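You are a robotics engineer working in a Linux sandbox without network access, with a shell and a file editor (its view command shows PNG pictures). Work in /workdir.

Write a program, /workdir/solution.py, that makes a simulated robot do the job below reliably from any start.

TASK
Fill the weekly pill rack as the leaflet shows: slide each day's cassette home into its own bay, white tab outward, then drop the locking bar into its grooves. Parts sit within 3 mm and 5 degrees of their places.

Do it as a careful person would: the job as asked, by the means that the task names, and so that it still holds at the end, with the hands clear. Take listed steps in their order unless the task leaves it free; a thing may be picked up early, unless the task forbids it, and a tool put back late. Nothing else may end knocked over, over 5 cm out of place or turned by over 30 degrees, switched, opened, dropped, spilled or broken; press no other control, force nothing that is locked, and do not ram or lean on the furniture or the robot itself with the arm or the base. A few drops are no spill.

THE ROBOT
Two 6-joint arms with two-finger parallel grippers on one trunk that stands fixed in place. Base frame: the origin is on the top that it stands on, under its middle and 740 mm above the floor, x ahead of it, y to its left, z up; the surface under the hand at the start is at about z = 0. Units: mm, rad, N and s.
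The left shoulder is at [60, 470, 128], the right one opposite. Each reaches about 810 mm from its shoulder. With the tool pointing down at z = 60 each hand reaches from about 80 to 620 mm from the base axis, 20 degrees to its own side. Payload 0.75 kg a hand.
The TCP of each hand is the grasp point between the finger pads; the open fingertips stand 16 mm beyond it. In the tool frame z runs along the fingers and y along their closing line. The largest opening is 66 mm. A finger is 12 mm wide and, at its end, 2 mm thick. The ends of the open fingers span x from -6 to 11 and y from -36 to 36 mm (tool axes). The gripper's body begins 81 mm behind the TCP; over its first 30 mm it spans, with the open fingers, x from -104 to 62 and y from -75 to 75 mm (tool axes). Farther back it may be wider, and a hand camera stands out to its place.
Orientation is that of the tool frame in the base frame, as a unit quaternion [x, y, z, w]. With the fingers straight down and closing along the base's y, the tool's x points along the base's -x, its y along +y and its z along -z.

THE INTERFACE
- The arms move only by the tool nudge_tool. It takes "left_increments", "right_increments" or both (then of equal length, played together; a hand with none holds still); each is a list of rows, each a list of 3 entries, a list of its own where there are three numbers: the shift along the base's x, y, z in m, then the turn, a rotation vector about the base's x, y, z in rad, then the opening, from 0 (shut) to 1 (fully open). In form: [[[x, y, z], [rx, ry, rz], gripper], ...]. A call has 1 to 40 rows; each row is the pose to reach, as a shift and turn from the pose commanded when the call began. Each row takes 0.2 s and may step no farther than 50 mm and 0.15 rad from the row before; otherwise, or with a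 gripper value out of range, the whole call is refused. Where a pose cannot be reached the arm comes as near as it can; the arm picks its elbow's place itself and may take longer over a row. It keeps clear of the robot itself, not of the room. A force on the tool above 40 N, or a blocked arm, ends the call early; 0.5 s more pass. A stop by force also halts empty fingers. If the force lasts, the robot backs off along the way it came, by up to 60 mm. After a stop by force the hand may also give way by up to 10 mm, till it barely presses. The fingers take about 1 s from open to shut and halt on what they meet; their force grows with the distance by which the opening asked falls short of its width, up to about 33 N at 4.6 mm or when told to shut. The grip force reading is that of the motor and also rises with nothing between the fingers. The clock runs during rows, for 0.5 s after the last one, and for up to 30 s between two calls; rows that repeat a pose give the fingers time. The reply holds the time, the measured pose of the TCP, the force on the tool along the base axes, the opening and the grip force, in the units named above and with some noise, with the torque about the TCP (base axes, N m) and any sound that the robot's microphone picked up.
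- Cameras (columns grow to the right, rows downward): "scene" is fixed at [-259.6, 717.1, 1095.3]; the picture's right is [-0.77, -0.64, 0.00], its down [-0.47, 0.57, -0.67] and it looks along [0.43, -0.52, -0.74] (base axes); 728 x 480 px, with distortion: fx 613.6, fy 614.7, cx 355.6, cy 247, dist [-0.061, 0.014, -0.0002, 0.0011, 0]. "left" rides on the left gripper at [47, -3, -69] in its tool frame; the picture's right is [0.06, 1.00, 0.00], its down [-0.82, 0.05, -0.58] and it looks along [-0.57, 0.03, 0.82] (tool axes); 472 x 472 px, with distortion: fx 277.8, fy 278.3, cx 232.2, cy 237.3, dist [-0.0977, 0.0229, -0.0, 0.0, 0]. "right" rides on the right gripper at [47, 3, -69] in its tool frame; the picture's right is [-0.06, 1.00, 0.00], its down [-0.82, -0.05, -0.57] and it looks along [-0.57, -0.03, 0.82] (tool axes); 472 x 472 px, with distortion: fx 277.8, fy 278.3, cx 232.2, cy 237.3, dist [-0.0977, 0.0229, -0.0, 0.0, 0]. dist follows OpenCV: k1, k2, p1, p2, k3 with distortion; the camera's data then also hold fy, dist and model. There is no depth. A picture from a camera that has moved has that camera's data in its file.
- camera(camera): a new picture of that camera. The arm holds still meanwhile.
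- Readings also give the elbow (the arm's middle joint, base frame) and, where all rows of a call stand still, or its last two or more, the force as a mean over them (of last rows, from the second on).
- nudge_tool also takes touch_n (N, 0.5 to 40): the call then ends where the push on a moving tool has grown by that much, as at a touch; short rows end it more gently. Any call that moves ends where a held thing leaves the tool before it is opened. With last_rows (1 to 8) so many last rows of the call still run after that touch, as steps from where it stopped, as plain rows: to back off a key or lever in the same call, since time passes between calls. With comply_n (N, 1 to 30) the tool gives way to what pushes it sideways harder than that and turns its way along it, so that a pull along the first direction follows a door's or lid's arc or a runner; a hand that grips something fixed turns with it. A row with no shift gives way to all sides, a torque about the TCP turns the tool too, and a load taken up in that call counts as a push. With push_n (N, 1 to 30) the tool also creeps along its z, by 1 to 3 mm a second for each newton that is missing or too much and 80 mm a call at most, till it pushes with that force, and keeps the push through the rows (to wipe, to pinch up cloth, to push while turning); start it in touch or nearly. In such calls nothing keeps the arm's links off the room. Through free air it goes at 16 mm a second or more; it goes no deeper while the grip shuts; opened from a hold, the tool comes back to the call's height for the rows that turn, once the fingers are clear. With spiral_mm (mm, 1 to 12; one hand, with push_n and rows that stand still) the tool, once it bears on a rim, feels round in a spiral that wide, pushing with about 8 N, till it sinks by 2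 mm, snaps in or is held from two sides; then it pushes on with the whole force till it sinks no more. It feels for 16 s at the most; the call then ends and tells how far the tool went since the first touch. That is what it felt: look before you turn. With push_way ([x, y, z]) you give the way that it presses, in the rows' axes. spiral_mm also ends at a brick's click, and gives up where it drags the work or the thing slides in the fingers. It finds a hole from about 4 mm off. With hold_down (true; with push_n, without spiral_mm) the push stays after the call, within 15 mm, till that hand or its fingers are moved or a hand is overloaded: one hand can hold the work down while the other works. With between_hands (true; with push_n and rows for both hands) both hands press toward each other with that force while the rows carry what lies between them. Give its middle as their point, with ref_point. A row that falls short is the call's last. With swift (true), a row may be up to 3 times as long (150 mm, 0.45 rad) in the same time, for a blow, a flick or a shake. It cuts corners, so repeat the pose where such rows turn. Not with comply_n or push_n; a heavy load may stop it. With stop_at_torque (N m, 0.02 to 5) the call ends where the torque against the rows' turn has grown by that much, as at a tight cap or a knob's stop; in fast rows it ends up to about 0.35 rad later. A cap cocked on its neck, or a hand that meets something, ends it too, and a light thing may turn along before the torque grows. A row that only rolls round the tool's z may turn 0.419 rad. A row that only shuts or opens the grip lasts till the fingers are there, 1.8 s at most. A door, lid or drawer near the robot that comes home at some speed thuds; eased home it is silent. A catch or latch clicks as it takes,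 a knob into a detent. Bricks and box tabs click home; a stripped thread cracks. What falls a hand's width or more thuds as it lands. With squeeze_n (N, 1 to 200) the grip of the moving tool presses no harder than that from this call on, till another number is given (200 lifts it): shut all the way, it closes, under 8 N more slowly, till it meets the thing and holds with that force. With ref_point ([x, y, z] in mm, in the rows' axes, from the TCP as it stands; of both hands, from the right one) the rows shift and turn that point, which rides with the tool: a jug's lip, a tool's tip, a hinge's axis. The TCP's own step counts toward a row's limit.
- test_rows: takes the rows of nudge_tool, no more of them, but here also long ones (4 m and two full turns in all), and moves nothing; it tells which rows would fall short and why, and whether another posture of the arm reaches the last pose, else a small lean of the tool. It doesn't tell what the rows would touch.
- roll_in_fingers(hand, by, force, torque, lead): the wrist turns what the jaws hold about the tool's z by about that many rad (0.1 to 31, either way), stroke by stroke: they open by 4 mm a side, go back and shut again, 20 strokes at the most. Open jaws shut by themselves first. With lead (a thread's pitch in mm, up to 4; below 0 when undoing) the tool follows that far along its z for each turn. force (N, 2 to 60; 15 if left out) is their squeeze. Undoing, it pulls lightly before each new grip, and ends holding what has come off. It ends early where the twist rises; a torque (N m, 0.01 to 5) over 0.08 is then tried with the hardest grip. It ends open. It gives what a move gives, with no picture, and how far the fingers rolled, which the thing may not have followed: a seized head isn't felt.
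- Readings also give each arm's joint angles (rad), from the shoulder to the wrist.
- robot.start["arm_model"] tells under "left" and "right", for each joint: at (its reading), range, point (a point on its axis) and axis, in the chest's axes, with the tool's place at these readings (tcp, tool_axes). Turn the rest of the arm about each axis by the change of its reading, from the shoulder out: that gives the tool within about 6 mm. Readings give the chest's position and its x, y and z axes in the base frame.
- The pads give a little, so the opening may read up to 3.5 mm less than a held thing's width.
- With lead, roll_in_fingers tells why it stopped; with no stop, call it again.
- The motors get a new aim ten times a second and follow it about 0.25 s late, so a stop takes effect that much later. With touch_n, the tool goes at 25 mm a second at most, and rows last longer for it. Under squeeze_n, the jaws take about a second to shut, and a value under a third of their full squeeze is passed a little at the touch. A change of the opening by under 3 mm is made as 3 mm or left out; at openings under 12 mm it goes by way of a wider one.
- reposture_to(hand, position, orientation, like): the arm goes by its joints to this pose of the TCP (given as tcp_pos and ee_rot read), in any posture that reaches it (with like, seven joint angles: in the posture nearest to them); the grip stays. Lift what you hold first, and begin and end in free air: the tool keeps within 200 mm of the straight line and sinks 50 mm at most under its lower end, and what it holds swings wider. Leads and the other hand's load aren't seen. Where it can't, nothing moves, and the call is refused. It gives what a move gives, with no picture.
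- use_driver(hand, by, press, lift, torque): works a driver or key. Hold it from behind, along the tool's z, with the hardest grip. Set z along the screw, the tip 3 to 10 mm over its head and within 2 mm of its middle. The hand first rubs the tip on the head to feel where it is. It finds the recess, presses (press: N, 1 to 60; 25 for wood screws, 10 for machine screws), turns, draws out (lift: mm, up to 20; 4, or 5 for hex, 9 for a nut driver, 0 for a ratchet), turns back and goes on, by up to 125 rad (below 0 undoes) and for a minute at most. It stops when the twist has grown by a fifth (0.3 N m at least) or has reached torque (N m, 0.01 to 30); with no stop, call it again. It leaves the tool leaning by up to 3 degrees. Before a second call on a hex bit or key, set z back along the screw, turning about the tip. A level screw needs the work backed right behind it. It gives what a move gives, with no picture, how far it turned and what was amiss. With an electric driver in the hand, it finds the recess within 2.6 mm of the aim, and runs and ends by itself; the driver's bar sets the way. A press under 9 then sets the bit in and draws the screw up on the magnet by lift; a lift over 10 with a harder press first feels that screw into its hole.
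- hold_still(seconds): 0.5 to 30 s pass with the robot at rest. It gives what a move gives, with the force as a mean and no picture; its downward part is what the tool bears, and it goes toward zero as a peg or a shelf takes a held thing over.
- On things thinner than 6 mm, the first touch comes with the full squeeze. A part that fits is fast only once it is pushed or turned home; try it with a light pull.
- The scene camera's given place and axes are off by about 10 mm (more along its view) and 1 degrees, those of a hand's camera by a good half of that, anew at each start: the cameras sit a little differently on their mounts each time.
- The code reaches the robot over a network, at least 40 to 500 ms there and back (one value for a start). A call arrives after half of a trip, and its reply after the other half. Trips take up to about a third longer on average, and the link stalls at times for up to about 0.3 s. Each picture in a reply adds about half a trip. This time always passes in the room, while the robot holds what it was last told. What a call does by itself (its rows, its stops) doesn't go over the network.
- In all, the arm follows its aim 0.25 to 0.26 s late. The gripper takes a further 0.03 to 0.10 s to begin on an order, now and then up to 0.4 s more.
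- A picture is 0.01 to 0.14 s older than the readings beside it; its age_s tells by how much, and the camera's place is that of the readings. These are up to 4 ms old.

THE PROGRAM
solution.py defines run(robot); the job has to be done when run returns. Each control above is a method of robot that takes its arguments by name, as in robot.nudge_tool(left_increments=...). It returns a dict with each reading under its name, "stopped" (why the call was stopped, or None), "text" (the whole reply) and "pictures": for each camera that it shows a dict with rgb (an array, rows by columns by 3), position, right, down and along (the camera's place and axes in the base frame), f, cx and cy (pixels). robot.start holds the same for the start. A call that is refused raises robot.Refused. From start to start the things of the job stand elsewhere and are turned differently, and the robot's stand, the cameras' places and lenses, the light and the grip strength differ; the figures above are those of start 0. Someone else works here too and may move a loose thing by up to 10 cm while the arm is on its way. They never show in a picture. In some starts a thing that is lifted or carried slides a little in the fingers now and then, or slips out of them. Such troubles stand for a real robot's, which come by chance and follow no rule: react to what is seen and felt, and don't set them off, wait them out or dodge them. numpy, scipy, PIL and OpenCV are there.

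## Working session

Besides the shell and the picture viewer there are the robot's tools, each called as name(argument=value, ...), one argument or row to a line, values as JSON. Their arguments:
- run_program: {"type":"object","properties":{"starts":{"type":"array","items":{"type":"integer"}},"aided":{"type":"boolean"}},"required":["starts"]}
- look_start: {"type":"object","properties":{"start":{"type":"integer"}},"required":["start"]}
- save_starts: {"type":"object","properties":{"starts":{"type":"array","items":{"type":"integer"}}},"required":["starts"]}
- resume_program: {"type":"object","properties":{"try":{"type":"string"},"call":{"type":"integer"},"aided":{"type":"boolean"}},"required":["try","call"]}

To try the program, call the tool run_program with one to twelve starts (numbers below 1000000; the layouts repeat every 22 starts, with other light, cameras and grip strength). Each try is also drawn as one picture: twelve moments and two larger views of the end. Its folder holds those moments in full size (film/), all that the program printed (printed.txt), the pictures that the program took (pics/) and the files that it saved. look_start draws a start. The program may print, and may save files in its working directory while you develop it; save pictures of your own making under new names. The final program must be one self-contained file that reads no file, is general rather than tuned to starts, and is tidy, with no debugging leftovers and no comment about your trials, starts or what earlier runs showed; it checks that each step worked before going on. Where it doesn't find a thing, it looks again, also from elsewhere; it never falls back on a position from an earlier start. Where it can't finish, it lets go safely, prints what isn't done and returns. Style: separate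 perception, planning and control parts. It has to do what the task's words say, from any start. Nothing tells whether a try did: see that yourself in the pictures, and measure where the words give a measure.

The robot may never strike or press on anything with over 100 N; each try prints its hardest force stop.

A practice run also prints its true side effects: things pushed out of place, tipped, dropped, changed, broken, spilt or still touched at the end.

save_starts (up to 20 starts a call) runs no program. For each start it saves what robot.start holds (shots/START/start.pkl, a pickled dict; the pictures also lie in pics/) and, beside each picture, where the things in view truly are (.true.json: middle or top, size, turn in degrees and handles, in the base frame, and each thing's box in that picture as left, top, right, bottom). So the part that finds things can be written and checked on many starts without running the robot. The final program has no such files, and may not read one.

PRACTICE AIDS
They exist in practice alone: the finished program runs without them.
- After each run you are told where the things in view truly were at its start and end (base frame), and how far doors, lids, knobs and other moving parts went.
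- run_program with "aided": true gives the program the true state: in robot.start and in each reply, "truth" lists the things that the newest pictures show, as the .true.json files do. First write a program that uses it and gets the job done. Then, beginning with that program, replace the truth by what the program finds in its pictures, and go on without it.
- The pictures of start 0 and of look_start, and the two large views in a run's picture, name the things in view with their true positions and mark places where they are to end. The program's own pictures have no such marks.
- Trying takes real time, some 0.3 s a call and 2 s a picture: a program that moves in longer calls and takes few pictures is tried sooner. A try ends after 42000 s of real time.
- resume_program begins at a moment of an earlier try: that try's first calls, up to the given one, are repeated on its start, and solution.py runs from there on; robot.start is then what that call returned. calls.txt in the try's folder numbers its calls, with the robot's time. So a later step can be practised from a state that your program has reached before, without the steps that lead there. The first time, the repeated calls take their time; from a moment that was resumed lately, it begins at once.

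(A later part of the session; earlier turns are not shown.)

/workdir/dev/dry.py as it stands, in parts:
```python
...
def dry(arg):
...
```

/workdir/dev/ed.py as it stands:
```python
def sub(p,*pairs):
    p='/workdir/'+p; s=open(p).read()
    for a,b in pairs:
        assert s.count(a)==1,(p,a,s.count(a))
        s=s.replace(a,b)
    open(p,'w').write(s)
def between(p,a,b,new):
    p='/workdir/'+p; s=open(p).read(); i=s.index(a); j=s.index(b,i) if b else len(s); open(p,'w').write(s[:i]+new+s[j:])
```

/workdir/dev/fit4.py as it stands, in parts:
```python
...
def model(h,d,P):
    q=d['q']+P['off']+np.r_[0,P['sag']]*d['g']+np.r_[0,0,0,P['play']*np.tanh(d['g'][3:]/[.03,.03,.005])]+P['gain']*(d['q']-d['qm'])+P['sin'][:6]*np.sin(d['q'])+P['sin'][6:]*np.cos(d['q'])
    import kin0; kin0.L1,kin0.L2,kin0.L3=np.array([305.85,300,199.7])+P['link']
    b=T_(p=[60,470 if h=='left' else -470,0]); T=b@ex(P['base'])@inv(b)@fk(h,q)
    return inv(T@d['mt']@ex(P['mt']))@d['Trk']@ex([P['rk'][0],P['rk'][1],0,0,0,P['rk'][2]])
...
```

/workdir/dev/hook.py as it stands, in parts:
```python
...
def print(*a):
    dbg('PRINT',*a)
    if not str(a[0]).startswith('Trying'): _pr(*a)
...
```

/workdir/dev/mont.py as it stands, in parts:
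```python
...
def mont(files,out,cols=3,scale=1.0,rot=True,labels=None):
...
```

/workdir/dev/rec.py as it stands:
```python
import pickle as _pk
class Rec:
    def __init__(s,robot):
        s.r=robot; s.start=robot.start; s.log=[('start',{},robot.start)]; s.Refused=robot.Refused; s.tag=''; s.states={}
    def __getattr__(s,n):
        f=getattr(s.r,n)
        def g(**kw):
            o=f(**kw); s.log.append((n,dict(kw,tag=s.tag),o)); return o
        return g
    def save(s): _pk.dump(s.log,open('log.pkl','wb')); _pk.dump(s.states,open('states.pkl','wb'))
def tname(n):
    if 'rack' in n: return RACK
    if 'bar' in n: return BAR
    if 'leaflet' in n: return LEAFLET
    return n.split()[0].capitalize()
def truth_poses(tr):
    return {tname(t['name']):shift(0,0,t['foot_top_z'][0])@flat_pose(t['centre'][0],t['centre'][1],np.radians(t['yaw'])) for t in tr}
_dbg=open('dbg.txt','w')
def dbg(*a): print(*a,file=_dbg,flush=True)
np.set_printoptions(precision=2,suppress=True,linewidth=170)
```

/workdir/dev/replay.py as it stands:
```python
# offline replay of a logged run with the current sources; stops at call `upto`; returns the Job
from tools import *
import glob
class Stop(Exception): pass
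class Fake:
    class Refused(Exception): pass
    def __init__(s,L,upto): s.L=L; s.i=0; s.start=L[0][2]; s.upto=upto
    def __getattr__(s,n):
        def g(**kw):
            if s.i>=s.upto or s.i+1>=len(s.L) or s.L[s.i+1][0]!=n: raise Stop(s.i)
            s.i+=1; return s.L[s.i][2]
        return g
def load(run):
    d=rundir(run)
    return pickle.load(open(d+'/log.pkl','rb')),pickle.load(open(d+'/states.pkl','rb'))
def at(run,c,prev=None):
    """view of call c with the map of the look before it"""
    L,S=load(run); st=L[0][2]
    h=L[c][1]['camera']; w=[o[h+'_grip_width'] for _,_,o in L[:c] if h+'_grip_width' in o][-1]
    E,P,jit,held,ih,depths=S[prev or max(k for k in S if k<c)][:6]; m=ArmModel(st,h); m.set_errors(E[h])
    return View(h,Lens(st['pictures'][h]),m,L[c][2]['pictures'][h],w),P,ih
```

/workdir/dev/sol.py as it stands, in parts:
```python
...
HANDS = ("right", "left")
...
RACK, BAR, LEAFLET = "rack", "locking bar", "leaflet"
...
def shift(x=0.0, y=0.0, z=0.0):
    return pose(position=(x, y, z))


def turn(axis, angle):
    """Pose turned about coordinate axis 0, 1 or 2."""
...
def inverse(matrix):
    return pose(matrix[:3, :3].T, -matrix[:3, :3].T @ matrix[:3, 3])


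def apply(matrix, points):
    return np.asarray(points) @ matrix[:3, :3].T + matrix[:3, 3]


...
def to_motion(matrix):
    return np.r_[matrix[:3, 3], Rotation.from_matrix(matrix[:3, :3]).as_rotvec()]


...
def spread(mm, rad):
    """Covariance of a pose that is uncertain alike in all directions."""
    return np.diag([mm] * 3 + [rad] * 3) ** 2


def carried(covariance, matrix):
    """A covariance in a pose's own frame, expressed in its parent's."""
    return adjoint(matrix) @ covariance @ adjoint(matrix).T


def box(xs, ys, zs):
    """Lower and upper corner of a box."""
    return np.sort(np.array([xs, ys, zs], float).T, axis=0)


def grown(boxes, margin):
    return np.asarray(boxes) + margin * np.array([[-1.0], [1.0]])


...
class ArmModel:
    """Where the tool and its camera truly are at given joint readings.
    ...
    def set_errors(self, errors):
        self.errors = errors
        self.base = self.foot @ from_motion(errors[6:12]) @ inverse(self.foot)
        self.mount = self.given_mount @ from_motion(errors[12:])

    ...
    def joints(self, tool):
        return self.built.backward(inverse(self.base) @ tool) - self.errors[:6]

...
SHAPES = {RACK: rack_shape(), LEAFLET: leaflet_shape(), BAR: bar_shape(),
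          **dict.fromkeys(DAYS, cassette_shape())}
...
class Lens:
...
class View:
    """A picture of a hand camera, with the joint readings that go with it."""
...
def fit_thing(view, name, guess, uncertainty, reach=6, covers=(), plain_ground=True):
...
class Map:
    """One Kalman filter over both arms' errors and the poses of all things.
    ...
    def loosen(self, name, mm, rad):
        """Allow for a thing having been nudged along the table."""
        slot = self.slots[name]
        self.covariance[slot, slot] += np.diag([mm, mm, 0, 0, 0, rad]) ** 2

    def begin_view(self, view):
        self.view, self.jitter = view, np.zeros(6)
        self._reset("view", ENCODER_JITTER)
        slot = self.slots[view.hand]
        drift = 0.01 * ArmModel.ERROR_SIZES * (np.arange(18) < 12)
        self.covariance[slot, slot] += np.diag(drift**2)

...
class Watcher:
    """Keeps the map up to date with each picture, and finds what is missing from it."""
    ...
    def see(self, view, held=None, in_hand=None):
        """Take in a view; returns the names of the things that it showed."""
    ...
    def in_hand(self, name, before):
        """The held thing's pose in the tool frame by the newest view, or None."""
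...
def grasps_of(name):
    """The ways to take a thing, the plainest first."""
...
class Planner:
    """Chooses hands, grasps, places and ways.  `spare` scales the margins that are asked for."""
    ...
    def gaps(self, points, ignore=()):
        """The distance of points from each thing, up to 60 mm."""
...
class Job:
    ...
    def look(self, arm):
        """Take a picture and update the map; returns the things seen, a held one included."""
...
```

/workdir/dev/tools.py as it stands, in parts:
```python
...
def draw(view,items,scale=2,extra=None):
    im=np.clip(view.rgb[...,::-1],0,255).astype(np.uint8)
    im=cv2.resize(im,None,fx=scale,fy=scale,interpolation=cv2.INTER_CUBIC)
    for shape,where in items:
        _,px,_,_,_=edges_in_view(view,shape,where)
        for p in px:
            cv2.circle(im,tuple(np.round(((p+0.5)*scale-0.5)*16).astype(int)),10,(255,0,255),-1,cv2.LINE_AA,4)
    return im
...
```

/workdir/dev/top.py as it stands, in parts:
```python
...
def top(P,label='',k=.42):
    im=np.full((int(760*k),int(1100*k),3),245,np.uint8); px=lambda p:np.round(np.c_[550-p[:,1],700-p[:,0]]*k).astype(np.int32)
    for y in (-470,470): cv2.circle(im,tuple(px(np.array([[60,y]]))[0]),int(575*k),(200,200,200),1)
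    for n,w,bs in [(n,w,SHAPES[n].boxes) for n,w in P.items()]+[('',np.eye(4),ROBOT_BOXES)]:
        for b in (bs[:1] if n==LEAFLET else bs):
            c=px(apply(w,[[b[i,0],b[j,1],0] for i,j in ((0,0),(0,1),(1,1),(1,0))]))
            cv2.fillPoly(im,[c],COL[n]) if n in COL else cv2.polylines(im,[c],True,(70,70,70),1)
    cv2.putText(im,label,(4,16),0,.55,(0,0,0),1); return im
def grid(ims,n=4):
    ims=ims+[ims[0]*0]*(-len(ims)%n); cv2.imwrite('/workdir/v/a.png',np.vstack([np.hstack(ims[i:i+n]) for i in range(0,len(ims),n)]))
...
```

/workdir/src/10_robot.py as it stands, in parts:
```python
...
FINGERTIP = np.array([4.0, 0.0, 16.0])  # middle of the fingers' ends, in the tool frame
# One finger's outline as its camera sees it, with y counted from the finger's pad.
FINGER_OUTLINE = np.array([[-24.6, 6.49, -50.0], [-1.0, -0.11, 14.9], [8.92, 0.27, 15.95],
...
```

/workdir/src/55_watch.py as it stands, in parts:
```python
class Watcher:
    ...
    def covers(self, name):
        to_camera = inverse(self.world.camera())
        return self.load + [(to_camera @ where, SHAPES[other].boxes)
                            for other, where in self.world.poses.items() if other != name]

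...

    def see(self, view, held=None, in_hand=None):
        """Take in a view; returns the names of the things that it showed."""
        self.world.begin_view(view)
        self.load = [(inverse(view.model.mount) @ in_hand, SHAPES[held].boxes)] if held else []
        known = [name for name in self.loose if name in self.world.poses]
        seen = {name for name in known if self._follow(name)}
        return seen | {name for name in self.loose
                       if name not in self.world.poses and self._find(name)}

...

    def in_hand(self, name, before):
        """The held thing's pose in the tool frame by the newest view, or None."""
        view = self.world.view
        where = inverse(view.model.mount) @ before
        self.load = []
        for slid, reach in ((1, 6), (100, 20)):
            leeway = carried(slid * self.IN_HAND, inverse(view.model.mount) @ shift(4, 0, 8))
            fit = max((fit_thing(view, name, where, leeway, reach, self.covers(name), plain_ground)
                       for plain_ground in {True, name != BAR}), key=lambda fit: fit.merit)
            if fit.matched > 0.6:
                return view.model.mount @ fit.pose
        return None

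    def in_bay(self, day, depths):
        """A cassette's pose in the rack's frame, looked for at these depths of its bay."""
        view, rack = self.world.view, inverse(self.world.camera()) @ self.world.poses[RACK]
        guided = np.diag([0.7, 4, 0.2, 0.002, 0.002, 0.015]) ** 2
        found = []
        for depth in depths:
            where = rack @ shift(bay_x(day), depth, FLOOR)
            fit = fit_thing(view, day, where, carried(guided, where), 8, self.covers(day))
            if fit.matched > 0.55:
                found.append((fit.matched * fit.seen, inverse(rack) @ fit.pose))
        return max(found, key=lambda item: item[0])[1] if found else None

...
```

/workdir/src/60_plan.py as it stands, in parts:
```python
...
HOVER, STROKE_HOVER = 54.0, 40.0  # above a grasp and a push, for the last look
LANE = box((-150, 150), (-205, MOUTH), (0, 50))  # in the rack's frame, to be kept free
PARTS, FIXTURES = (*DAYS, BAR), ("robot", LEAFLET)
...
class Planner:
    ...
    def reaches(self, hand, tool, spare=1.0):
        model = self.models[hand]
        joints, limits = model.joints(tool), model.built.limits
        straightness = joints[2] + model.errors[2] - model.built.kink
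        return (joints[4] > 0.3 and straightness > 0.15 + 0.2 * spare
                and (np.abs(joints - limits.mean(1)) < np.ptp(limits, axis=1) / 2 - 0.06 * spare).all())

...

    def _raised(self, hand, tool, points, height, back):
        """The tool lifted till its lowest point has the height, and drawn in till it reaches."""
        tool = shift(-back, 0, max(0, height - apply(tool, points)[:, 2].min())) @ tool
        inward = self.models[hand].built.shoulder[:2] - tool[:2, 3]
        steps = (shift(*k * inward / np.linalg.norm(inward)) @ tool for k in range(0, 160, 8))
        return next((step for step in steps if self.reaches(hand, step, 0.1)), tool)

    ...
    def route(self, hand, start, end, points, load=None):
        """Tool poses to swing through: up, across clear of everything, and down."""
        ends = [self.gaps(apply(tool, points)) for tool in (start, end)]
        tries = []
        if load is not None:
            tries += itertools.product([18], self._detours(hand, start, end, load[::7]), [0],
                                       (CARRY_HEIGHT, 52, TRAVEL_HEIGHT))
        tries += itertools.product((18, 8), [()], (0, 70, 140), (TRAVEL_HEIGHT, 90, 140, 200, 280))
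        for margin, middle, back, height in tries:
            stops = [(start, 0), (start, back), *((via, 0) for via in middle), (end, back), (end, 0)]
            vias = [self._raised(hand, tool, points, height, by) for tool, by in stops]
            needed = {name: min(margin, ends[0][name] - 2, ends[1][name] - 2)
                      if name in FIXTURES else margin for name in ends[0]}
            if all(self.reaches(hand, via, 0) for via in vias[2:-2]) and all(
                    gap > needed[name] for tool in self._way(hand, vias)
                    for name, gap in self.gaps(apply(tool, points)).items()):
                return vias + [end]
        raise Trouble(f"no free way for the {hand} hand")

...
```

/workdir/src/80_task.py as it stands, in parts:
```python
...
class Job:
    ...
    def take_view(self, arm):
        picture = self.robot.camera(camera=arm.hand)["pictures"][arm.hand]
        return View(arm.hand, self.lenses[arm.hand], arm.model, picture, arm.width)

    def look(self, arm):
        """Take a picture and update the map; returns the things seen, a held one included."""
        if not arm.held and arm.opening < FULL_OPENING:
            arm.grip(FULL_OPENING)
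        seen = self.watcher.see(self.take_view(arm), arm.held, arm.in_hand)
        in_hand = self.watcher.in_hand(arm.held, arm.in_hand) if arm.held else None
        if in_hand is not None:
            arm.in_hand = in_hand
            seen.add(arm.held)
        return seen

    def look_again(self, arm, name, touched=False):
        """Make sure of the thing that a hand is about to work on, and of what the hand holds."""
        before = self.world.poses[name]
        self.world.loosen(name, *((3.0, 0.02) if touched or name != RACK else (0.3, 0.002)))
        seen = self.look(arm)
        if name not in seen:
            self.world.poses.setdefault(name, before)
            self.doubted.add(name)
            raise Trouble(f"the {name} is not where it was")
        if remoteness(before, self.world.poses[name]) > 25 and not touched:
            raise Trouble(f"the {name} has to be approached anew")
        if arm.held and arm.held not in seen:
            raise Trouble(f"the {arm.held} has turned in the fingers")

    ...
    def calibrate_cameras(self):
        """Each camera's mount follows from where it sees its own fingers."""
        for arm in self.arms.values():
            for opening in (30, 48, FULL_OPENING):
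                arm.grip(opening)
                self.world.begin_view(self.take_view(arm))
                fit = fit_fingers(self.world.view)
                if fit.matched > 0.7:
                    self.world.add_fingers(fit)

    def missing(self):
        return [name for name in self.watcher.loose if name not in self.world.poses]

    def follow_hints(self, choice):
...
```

```bash
cd /workdir/dev && cat > t16.py <<'E'
from replay import *
for run,c in (('016.3',358),('016.16',348)):
    L,S=load(run); prev=max(k for k in S if k<c)
    v,P,ih=at(run,c,prev); print(S[prev][3],prev)
    w=inverse(v.camera)@P[RACK]
    for nm,h in (('new',S[c][4]),('nominal',inverse(grasps_of(BAR)[0].held))):
      for g in (0,1.5,3):
        f=fit_thing(v,RACK,w,carried(spread(2,.015),w),6,[(inverse(v.model.mount)@h,grown(SHAPES[BAR].boxes,g))])
        print(run,nm,g,'seen %.2f matched %.2f like %.2f'%(f.seen,f.matched,f.likeness),to_motion(inverse(w)@f.pose)*[1,1,1,1e3,1e3,1e3])
E
python t16.py; grep -n -B8 "rack is not" /workdir/runs/016_start16/dbg.txt | head -30;  grep -n -B14 "has turned in" /workdir/runs/016_start0/dbg.txt | head -18
```

```text
None 349
016.3 new 0 seen 0.65 matched 0.89 like 0.97 [ 0.12 -0.07 -0.02  1.36 -0.36 -0.76]
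016.3 new 1.5 seen 0.57 matched 0.88 like 0.98 [ 0.13 -0.17  0.12 -1.86 -1.41 -0.38]
016.3 new 3 seen 0.48 matched 0.86 like 0.99 [ 0.12 -0.22  0.2  -5.12 -0.8  -0.41]
016.3 nominal 0 seen 0.76 matched 0.90 like 0.99 [ 0.11 -0.05 -0.06  4.89 -0.45 -0.58]
016.3 nominal 1.5 seen 0.63 matched 0.90 like 0.99 [ 0.11 -0.18  0.12 -1.6  -0.69 -0.43]
016.3 nominal 3 seen 0.53 matched 0.88 like 0.99 [ 0.11 -0.24  0.23 -4.98 -0.68 -0.41]
None 339
016.16 new 0 seen 0.75 matched 0.94 like 0.94 [-0.   -0.09 -0.13  6.62  0.67  0.35]
016.16 new 1.5 seen 0.59 matched 0.88 like 0.99 [ 0.03 -0.24  0.14 -2.14 -0.77  0.81]
016.16 new 3 seen 0.50 matched 0.84 like 0.99 [ 0.03 -0.25  0.16 -3.11 -0.66  0.73]
016.16 nominal 0 seen 0.75 matched 0.93 like 0.99 [ 0.   -0.1  -0.08  5.64  0.18  0.48]
016.16 nominal 1.5 seen 0.75 matched 0.93 like 0.99 [ 0.   -0.1  -0.08  5.64  0.24  0.48]
016.16 nominal 3 seen 0.55 matched 0.87 like 0.99 [ 0.02 -0.26  0.02 -3.69 -0.39  0.77]
195-  look#336 l rac,loc
196-> pick locking bar right  call 336
197-  swing l 5 z 188 miss [-1.   0.8 -0.2] [3. 0. 3.]
198-  swing r 5 z 187 miss [0.2 0.  3.9] [7. 4. 1.]
199-  look#339 r rac,loc
200-> seat_bar right call 346
201-  swing r 6 z 98 miss [-0.3 -0.2  0.1] [ 3. -2.  1.]
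202-  look#348 r loc,lea slid [ 0.2  0.6  0.7  0.4 -2.3 -0.2]
203:!! Trouble the rack is not where it was call 348
204:PRINT Trying again: the rack is not where it was.
177-  look#293 r rac,lea
178-  depth Saturday 6.9 rack [407.4   6.6] -78.5
179-> verify Sunday call 293
180-  swing r 5 z 82 miss [-2.2  0.9  0.9] [1. 4. 3.]
181-  look#295 r rac
182-  depth Sunday 7.1 rack [407.2   6.6] -78.6
183-> pick locking bar left  call 295
184-  swing r 5 z 188 miss [-0.3  0.2  2. ] [ -6. -10.   4.]
185-  swing l 5 z 188 miss [ 0.6  1.3 -3.9] [ 6. 10. -1.]
186-  look#298 l loc
187-> seat_bar left call 303
188-  swing l 6 z 100 miss [-0.3  3.  -2.3] [6. 6. 3.]
189-  look#305 l rac,lea,loc slid [  3.4  -3.2   4.2 -58.2  -1.8   3.3] bar [ -0.   -1.4  21.  216.8   5.    4.4]
190-  look#308 l rac slid [0. 0. 0. 0. 0. 0.] bar [  4.3   1.1  13.9 288.1 -18.9 -10.8]
191:!! Trouble the locking bar has turned in the fingers call 308
192:PRINT Trying again: the locking bar has turned in the fingers.
```

```bash
cd /workdir/dev && cat b2.py b3.py
```

```text
# finder benchmark on recorded looks: b2.py name(3 letters or 'day') run... ; prints misses and false finds
from replay import *
from multiprocessing import Pool
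def world_at(L,S,c):
    st=L[0][2]; h=L[c][1]['camera']; w=[o[h+'_grip_width'] for _,_,o in L[:c] if h+'_grip_width' in o][-1]
    E,P,jit,held,ih,depths=S[c][:6]; M={k:ArmModel(st,k) for k in HANDS}
    for k in M: M[k].set_errors(E[k])
    W=Map(M); W.poses=dict(P)
    if len(S[c])>6: W.covariance=S[c][6].astype(float)
    else:
        W.covariance*=.05**2
        for n in P: W._reset(n,spread(1,.005))
    v=View(h,LENS.setdefault((id(L),h),None) or LENS.__setitem__((id(L),h),Lens(st['pictures'][h])) or LENS[id(L),h],M[h],L[c][2]['pictures'][h],w)
    W.begin_view(v); W.jitter=jit; wa=Watcher(W); wa.load=[(inverse(M[h].mount)@ih,SHAPES[held].boxes)] if held else []
    return W,wa,held,depths
LENS={}
def truth_at(L,c):
    """last and next known true poses; kept where they agree"""
    a,b={},{}
    for n,kw,o in L[:c+1]:
        if 'truth' in o: a.update(truth_poses(o['truth']))
    for n,kw,o in L[c:][::-1]:
        if 'truth' in o: b.update(truth_poses(o['truth']))
    return {k:a[k] for k in a if k not in b or np.abs(a[k]-b[k]).max()<2}
def one(arg):
    key,run=arg; L,S=load(run); out=[]; n=ok=0; t0=time.time(); last={}
    for c in sorted(S):
        W,wa,held,depths=world_at(L,S,c); T=truth_at(L,c)
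        if RACK not in W.poses or RACK not in T: continue
        fix=W.poses[RACK]@inverse(T[RACK])
        if separation(fix@T[RACK],T[RACK])[0]>25: fix=np.eye(4)
        sig=tuple((W.camera()[:3,3]/15).round())
        if sig in last: continue
        last[sig]=1
        for name in [k for k in T if k[:3]==key or key=='day' and k in DAYS]:
            if name==held or name in depths or T[name][2,3]>2: continue
            tr=fix@T[name]; W.poses.pop(name,None); sh,_,dist=wa._share_in_view(name,inverse(W.camera())@tr)
            if key=='day' and sh<.3: continue
            got=wa._find(name); good=False
            if got:
                e=np.linalg.norm((W.poses[name]-tr)[:2,3]); a=abs(np.sin(yaw_of(W.poses[name])-yaw_of(tr)) if name==BAR else 2*np.sin((yaw_of(W.poses[name])-yaw_of(tr))/2))
                good=e<25 and a<.15
                if not good: out.append('BAD%d%s(%d,%.1f)'%(c,name[:2],e,sh))
            if sh>.7 and dist<480:
                n+=1; ok+=good
                if not got: out.append('%d%s(%.1f,%d)'%(c,name[:2],sh,dist))
    return '%s %d/%d %ds %s'%(run,ok,n,time.time()-t0,' '.join(out))
if __name__=='__main__':
    with Pool(2) as p:
        for r in p.imap(one,[(sys.argv[1],r) for r in sys.argv[2:]]): print(r[:600],flush=True)
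# b3.py name run call... : finder details
from b2 import *
key,run=sys.argv[1:3]; L,S=load(run); ims=[]; ft=sol.fit_thing
for c in map(int,sys.argv[3:]):
    W,wa,held,depths=world_at(L,S,c); T=truth_at(L,c); name=[k for k in T if k[:3]==key][0]; W.poses.pop(name,None)
    fix=W.poses[RACK]@inverse(T[RACK]) if RACK in W.poses and name!=RACK else np.eye(4); tr=fix@T[name]; fits=[]
    def spy(view,n,g,U,reach,covers):
        f=ft(view,n,g,U,reach,covers)
        e=lambda p:(to_motion(inverse(tr)@W.camera()@p)*[1,1,1,1e3,1e3,1e3]).round().astype(int)
        fits.append((np.linalg.norm(e(g)[:2]),-f.merit,'%d r%d %s %s %.2f %.2f %s'%(c,reach,e(g),e(f.pose),f.seen,f.matched,looks_like(view,n,f.pose,covers)),f)); return f
    sol.fit_thing=spy; got=wa._find(name); sol.fit_thing=ft
    fits.sort(key=lambda f:(f[:2] if not got else np.abs(W.camera()@f[3].pose-W.poses[name])[:2,:2].sum())); print(got,fits[0][2] if fits else 'no guess')
    ims.append(draw(W.view,[(SHAPES[name],f[3].pose) for f in fits[:1]]))
mont(ims,'/workdir/v/a.png',min(4,len(ims)),.4,labels=sys.argv[3:])
```

```bash
cd /workdir/dev && cat > look.py <<'E'
# look.py run call : redo one look from the state of the look before, telling each fit
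from replay import *
def before(run,c):
    L,S=load(run); st=L[0][2]; p=max(k for k in S if k<c); h=L[c][1]['camera']; w=[o[h+'_grip_width'] for _,_,o in L[:c] if h+'_grip_width' in o][-1]
    E,P,jit,held,ih,depths,C=S[p]; M={k:ArmModel(st,k) for k in HANDS}
    for k in M: M[k].set_errors(E[k])
    W=Map(M); W.poses=dict(P); W.covariance=C.astype(float); wa=Watcher(W)
    if S[c][3]!=held:
        held=S[c][3]; ih=held and inverse(grasps_of(held)[0].held)
    for n in [held,*S[c][5]]:
        if n: W.poses.pop(n,None); wa.loose.remove(n)
    return W,wa,View(h,Lens(st['pictures'][h]),M[h],L[c][2]['pictures'][h],w),held,ih
def spy():
    ft=sol.fit_thing
    def s(view,n,g,U,reach=6,*a,**k):
        f=ft(view,n,g,U,reach,*a,**k); print(' ',n[:4],'r%.0f seen %.2f m %.2f like %.2f'%(reach,f.seen,f.matched,f.likeness),(to_motion(inverse(g)@f.pose)*[1,1,1,1e3,1e3,1e3]).round(1)); return f
    sol.fit_thing=s
    su=Map.surprise
    def s2(self,n,f): r=su(self,n,f); print('  surprise %.1f'%r); return r
    Map.surprise=s2
if __name__=='__main__':
    W,wa,v,held,ih=before(sys.argv[1],int(sys.argv[2])); spy()
    if held and 'ih' in sys.argv: ih=load(sys.argv[1])[1][int(sys.argv[2])][4]@shift(0,0,0)
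    W.loosen(RACK,.3,.002); print(wa.see(v,held,ih))
    if held: print(wa.in_hand(held,ih) is not None)
E
python look.py 016.3 358; python look.py 016.0 308
```

```text
  rack r8 seen 0.76 m 0.90 like 0.99 [ 0.1 -0.1 -0.1  4.8 -0.4 -0.6]
  surprise 0.8
  leaf r6 seen 0.00 m 0.00 like 0.87 [-0.  -1.2 -0.5 -3.6  1.1 -7.4]
  surprise 0.2
{'rack', 'leaflet'}
  lock r6 seen 0.65 m 0.67 like 0.00 [ -0.   -2.    0.1 -55.5   1.4  -3.4]
  lock r6 seen 0.64 m 0.43 like 0.00 [  0.   -1.1   0.3 -31.3  -0.9   2.9]
True
  rack r8 seen 0.52 m 0.64 like 0.90 [ 0.1  0.1 -0.1 -1.1  1.8  0.9]
  surprise 0.3
{'rack'}
  lock r6 seen 0.68 m 0.59 like 0.00 [-0.1  0.2 -0.1 12.   3.1 -6.5]
  lock r6 seen 0.69 m 0.37 like 0.00 [ -0.1  -1.   -0.2 -21.1   2.8  -6.1]
  lock r20 seen 0.72 m 0.58 like 0.00 [  0.6   1.1  -2.1 -10.5   8.   -4.9]
  lock r20 seen 0.70 m 0.29 like 0.00 [   2.2   -3.1   -0.9 -118.   -39.2    7.6]
False
```

```bash
cd /workdir/dev && cat > t17.py <<'E'
from look import *
ims=[]
for run in ['016.0','016.3','016.10','016.15','016.16','015.0','015.3']:
    try: L,S=load(run)
    except Exception: continue
    row=[]
    for c in [c for c in S if S[c][3]==BAR]:
        v,P,_=at(run,c,c); ih=S[c][4]; g=inverse(v.model.mount)@ih; U=carried(Watcher.IN_HAND,inverse(v.model.mount)@shift(4,0,8))
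        cov=[(inverse(v.camera)@P[RACK],SHAPES[RACK].boxes)] if RACK in P else []
        fs=[fit_thing(v,BAR,g,U,6,cov,t) for t in (False,True)]
        row.append('%d:%.2f/%.2f'%(c,fs[0].matched,fs[1].matched))
        if (run,c) in (('016.0',305),('016.0',308)): ims.append(draw(v,[(SHAPES[BAR],fs[0].pose)]))
    print(run,*row)
mont(ims,'/workdir/v/a.png',2,.75)
E
python t17.py
```

```text
016.0 305:0.57/0.34 308:0.59/0.37 310:0.67/0.65 323:0.90/0.65 330:0.81/0.67 336:0.82/0.69 338:0.88/0.64 340:0.69/0.80
016.3 341:0.82/0.88 358:0.91/0.59 360:0.84/0.82 377:0.91/0.60 384:0.91/0.56 390:0.89/0.56 396:0.90/0.61 397:0.92/0.56 399:0.79/0.79
016.10 361:0.75/0.66 368:0.76/0.60 374:0.76/0.64 380:0.66/0.75 386:0.70/0.75 388:0.77/0.78
016.15 420:0.91/0.84 436:0.79/0.61 443:0.62/0.74 445:0.77/0.85
016.16 331:0.84/0.84 348:0.95/0.55 350:0.87/0.83 367:0.96/0.53 374:0.95/0.56 376:0.82/0.75
015.0
015.3
```

View /workdir/v/a.png

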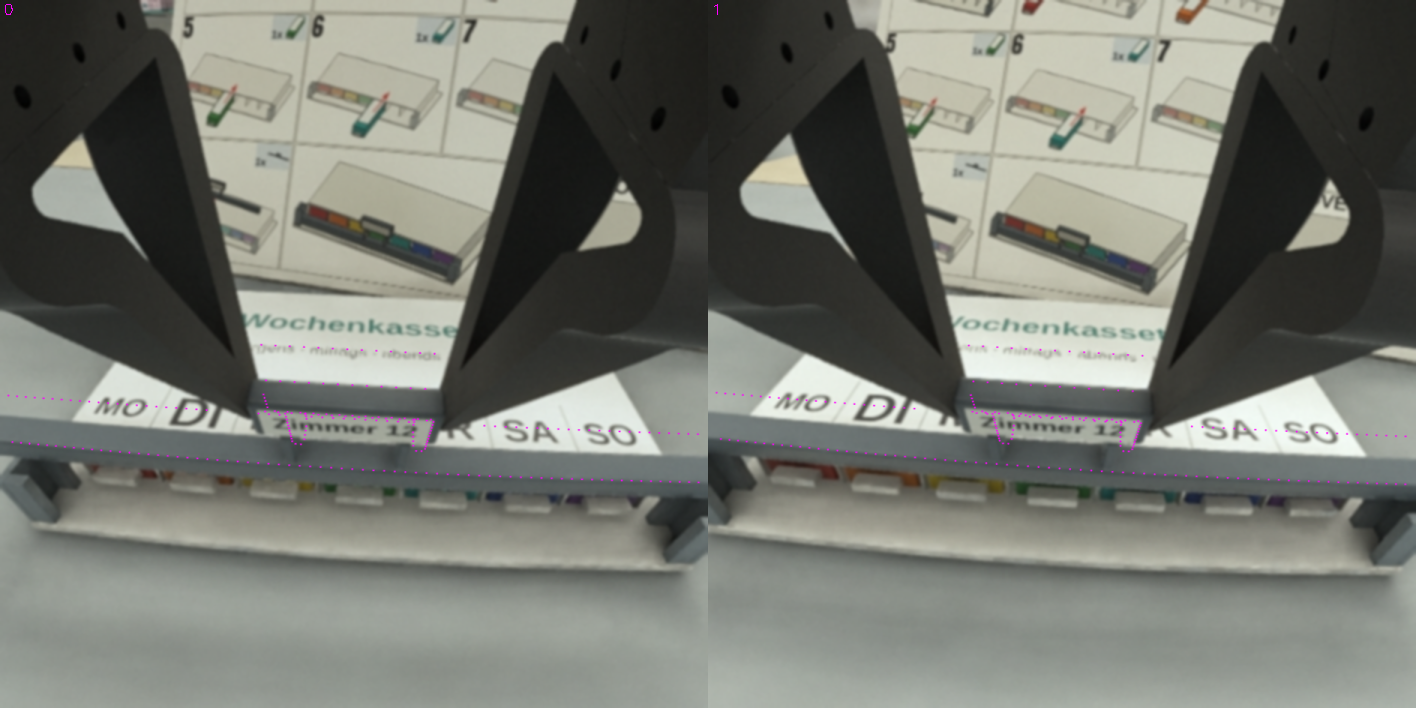

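```bash
cd /workdir/dev && cat > /tmp/e.py <<'E'
import sys; sys.path.insert(0,'/workdir/dev')
from ed import *
between('src/55_watch.py','    def see(self','        known = [','''    def see(self, held=None, in_hand=None):
        """Take in the newest view; returns the names of the things that it showed."""
        to_camera = inverse(self.world.view.model.mount)
        self.load = [(to_camera @ in_hand, grown(SHAPES[held].boxes, 1.5))] if held else []
''')
between('src/55_watch.py','    def in_hand(self','    def in_bay','''    def in_hand(self, name, before):
        """The held thing's pose in the tool frame by the newest view, or None."""
        view = self.world.view
        to_camera, self.load = inverse(view.model.mount), []

        def best(starts, leeway, reach):
            leeway = carried(leeway * self.IN_HAND, to_camera @ shift(*PADS))
            return max((fit_thing(view, name, to_camera @ start, leeway, reach, self.covers(name), plain)
                        for start in starts for plain in {True, name != BAR}),
                       key=lambda fit: fit.matched)

        fit = best([before], 1, 6)
        if fit.matched < 0.8:
            slides = itertools.product((0, 4, 8, 12), (0, 0.15, -0.15, 0.35, -0.35))
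            slid = best([shift(*PADS + z * Z) @ turn(1, angle) @ shift(*-PADS) @ before
                         for z, angle in slides], 40, 10)
            if slid.matched > fit.matched + 0.08 and slid.seen > 0.7 * fit.seen:
                fit = slid
        return view.model.mount @ fit.pose if fit.matched > 0.6 else None

''')
sub('src/10_robot.py',("# One finger's outline","PADS = np.array([4.0, 0.0, 8.0])  # the point about which a held thing can swing\n# One finger's outline"))
between('src/80_task.py','        seen = self.watcher.see(','    def look_again','''        self.world.begin_view(self.take_view(arm))
        in_hand = self.watcher.in_hand(arm.held, arm.in_hand) if arm.held else None
        if in_hand is None:
            return self.watcher.see(arm.held, arm.in_hand)
        arm.in_hand = in_hand
        return self.watcher.see(arm.held, in_hand) | {arm.held}

''')
sub('dev/look.py',("print(wa.see(v,held,ih))","W.begin_view(v); print(wa.see(held,ih))"))
E
python /tmp/e.py; cat build.py; cd /workdir; python dev/build.py 99 dev/rec.py dev/hook.py; cd dev; cat > t17.py <<'E'
from look import *
from multiprocessing import Pool
def one(run):
    L,S=load(run); row=[]; cs=sorted(S); t0=time.time(); ms=[]
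    for p,c in zip(cs,cs[1:]):
        held=S[c][3]
        if not held: continue
        W,wa,v,_,_=before(run,c); W.begin_view(v)
        ih=S[p][4] if S[p][3]==held else S[c][4]
        ft=sol.fit_thing; fs=[]
        def s(*a,**k): f=ft(*a,**k); fs.append(f); return f
        sol.fit_thing=s; r=wa.in_hand(held,ih); sol.fit_thing=ft
        m0=max(f.matched for f in fs[:1+(held==BAR)]); m1=max(f.matched for f in fs)
        if held!=BAR: ms.append(m0)
        if r is None: row.append('%d%s NONE %.2f %.2f'%(c,held[:2],m0,m1)); continue
        d=to_motion(inverse(ih)@r)*[1,1,1,100,100,100]
        if np.abs(d).max()>2.5: row.append('%d%s %.2f %.2f %s'%(c,held[:2],m0,m1,d.round().astype(int)))
    return run,int(time.time()-t0),np.percentile(ms,[0,10,50]),row
with Pool(2) as p:
    for r in p.imap(one,['016.0','016.3','016.10','016.15','016.16']): print(*r)
E
python t17.py
```

```text
import glob,sys
def source(upto='99',extra=()):
    s=''
    for f in sorted(glob.glob('/workdir/src/[0-9]*')):
        if f.split('/')[-1][:2]<=upto: s+=open(f).read()
    s=s.replace('@PRINT@',open('/workdir/dev/print.txt').read())
    s=s.replace('@LEAFLET@',open('/workdir/dev/leaflet.txt').read())
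    for e in extra: s+='\n'+open(e).read()
    return s.rstrip('\n')+'\n'
if __name__=='__main__':
    upto=sys.argv[1] if len(sys.argv)>1 else '99'
    open('/workdir/solution.py','w').write(source(upto,sys.argv[2:]))
    open('/workdir/dev/sol.py','w').write(source(upto))
016.0 15 [0.77 0.79 0.82] ['147Th 0.91 0.91 [0 1 1 4 0 0]', '305lo 0.57 0.75 [ -3   0 -15  -2   0   0]', '308lo 0.59 0.86 [ -4   1 -16  -2   2   0]', '310lo 0.49 0.93 [ -4   1 -14  -1   2   0]']
016.3 14 [0.74 0.77 0.82] ['298Su 0.78 0.89 [ 0  1  0  3  0 -1]']
016.10 21 [0.76 0.77 0.8 ] ['78Mo 0.76 0.78 [0 0 1 4 0 0]']
016.15 16 [0.76 0.77 0.8 ] []
016.16 14 [0.75 0.78 0.8 ] ['55Mo 0.87 0.87 [0 0 1 3 0 0]', '291Su 0.85 0.85 [0 0 1 3 0 0]']
```

```bash
cd /workdir && sed -i 's/itertools.product((0, 4, 8, 12), (0, 0.15/itertools.product((0, 4, 8, 12, 16), (0, 0.15/' src/55_watch.py && python dev/build.py 99 dev/rec.py dev/hook.py && cd dev && python dry.py 3 24 29 46 51 96 99 27 98; cat top.py
```

```text
24 3s gap 10  MorSP TulSP WerSP ThrL Thr Thr Thr Thr ['no free way for the right hand.']
29 8s gap 8  SarL MorSP TulSP ThrLL ThrLL ThrLL ThrL ['no free way for the right hand.']
46 2s gap 28  WerL Mor Mor Mor Mor ['no free way for the right hand.']
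51 7s gap 7  MorL MolSP TulSP SalL WerSP Thr Thr ThlSP FrrSP SalSP SurSP lolB ['no free way for the right hand.']
96 7s gap 60  MorLL MorLL MorLL MorL ['no free way for the right hand.']
99 7s gap 6  ThlL MorSP TulSP WerSP ThlSP FrrSPP SalSPPP SurSPPP ['no free way for the right hand.']
27 8s gap 7  lolL MorSP TulSP ThlL WerSP ThlSP FrrSP SalSP ['no way to move the Sunday.']
98 5s gap 60  ['the rack could not be shoved far enough.']
0 of 8
from tools import *
LAY=pickle.load(open('/workdir/dev/lay.pkl','rb'))
COL=dict(zip(DAYS,[(40,40,220),(30,130,240),(30,210,220),(60,170,60),(170,170,30),(220,80,40),(190,60,140)]))
def top(P,label='',k=.42):
    im=np.full((int(760*k),int(1100*k),3),245,np.uint8); px=lambda p:np.round(np.c_[550-p[:,1],700-p[:,0]]*k).astype(np.int32)
    for y in (-470,470): cv2.circle(im,tuple(px(np.array([[60,y]]))[0]),int(575*k),(200,200,200),1)
    for n,w,bs in [(n,w,SHAPES[n].boxes) for n,w in P.items()]+[('',np.eye(4),ROBOT_BOXES)]:
        for b in (bs[:1] if n==LEAFLET else bs):
            c=px(apply(w,[[b[i,0],b[j,1],0] for i,j in ((0,0),(0,1),(1,1),(1,0))]))
            cv2.fillPoly(im,[c],COL[n]) if n in COL else cv2.polylines(im,[c],True,(70,70,70),1)
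    cv2.putText(im,label,(4,16),0,.55,(0,0,0),1); return im
def grid(ims,n=4):
    ims=ims+[ims[0]*0]*(-len(ims)%n); cv2.imwrite('/workdir/v/a.png',np.vstack([np.hstack(ims[i:i+n]) for i in range(0,len(ims),n)]))
if __name__=='__main__': grid([top(truth_poses(LAY[int(n)]),n) for n in sys.argv[1:]])
```

```bash
cd /workdir/dev && cat > t18.py <<'E'
from dry import *
from top import top,grid
ims=[]
for n in map(int,sys.argv[2:]):
    rt=Planner.route; got=[]
    def r(self,hand,start,end,points,load=None):
        try: return rt(self,hand,start,end,points,load)
        except Trouble:
            if not got:
                got.append(1); print(n,hand,load is not None,start[:3,3].round(),end[:3,3].round(),*[{k[:3]:round(g) for k,g in self.gaps(apply(t,points)).items() if g<25} for t in (start,end)],self.models[hand].joints(start),self.models[hand].joints(end))
            raise
    Planner.route=r; dry((n,int(sys.argv[1]))); Planner.route=rt
    ims.append(top(dry.job.world.poses,str(n),.35))
grid(ims)
E
python t18.py 3 24 29 46 51 96 99 27 98
```

```text
24 right False [129.  19.  74.] [126.  26.  75.] {'rob': 15} {'rob': 14} [ 1.43  0.54  1.31 -0.    1.3   2.62] [ 1.44  0.56  1.26 -0.    1.32 -0.52]
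29 right True [154. -87.  57.] [117. -55.  63.] {} {'rob': 15} [ 1.33  0.25  1.83 -0.    1.06 -2.41] [1.43 0.32 1.71 0.   1.12 0.05]
46 right False [133. -93.  74.] [ 149. -189.   75.] {} {} [ 1.38  0.2   1.85 -0.    1.1  -2.27] [ 1.27 -0.07  2.19  0.    1.02  0.67]
51 right False [325.  47.  74.] [125. -43.  75.] {} {'rob': 12} [ 1.18  0.96  0.56 -0.25  1.62  1.56] [ 1.42  0.34  1.63 -0.    1.17 -2.63]
96 right True [211. -89.  57.] [  92. -120.   63.] {'Wed': 19} {'rob': 15} [ 1.19  0.3   1.76 -0.    1.08 -1.93] [ 1.48  0.12  2.   -0.    1.02 -1.66]
99 right False [ 114. -112.   74.] [279. -14.  74.] {'rob': 8} {} [ 1.5   0.26  1.78 -0.15  1.31  2.59] [ 1.2   0.7   1.04 -0.2   1.56  2.25]
```

View /workdir/v/a.png

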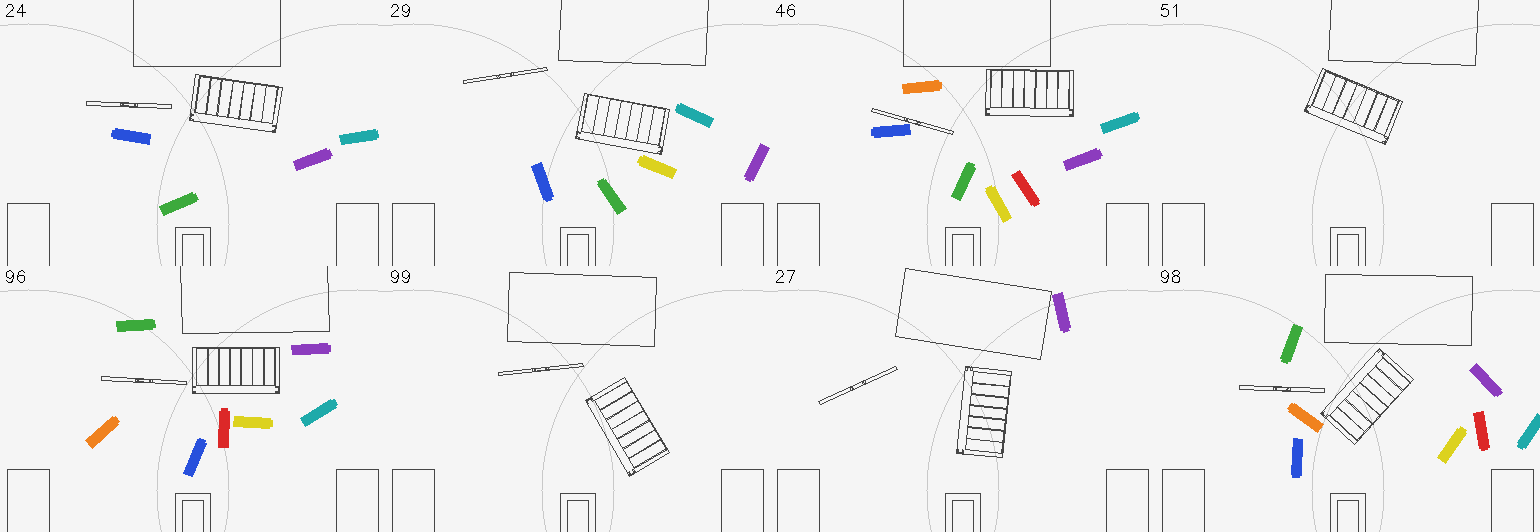

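```bash
cd /workdir && cat > /tmp/e.py <<'E'
import sys; sys.path.insert(0,'/workdir/dev')
from ed import *
sub('src/60_plan.py',('''    def _raised(self, hand, tool, points, height, back):
        """The tool lifted till its lowest point has the height, and drawn in till it reaches."""
        tool = shift(-back, 0, max(0, height - apply(tool, points)[:, 2].min())) @ tool
''','''    def _raised(self, hand, tool, points, height, aside):
        """The tool lifted to a height, taken aside into the open, and drawn in till it reaches."""
        tool = shift(np.clip(OPEN_X - tool[0, 3], -aside, aside), 0,
                     max(0, height - apply(tool, points)[:, 2].min())) @ tool
'''),
("LANE = box(","OPEN_X = 250.0  # halfway between the robot and the leaflet\nLANE = box("),
('''        for margin, middle, back, height in tries:
            stops = [(start, 0), (start, back), *((via, 0) for via in middle), (end, back), (end, 0)]
''','''        for margin, middle, aside, height in tries:
            stops = [(start, 0), (start, aside), *((via, 0) for via in middle), (end, aside), (end, 0)]
'''))
E
python /tmp/e.py;  python dev/build.py 99 dev/rec.py dev/hook.py && cd dev && python dry.py 3 24 29 46 51 96 99
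```

```text
24 6s gap 10  MorSP TulSP WerSP ThrL ThrSP FrrSP SalL SarSP SurSP lolL lorB []
29 7s gap 7  SarL MorSP TulSP ThrL WerSP ThrSP FrrSP SarSP SurSP lolL lorB []
46 7s gap 21  WerL MorSP TulL TurSP WerSP ThrSP FrrSP SalL SarSP SurSP lolL lorB []
51 6s gap 7  MorL MolSP TulSP SalL WerSP ThrSP FrrSP SalSP SurSP lolB []
96 7s gap 14  MorL MorSP TulL TurSP WerSP ThlL ThrSP FrrSP SarSP SurSP lolL lorB []
99 7s gap 6  ThlL MorSP TulSP WerSP ThlSP FrrSPP SalSPPP SurSPPP lolB []
6 of 6
```

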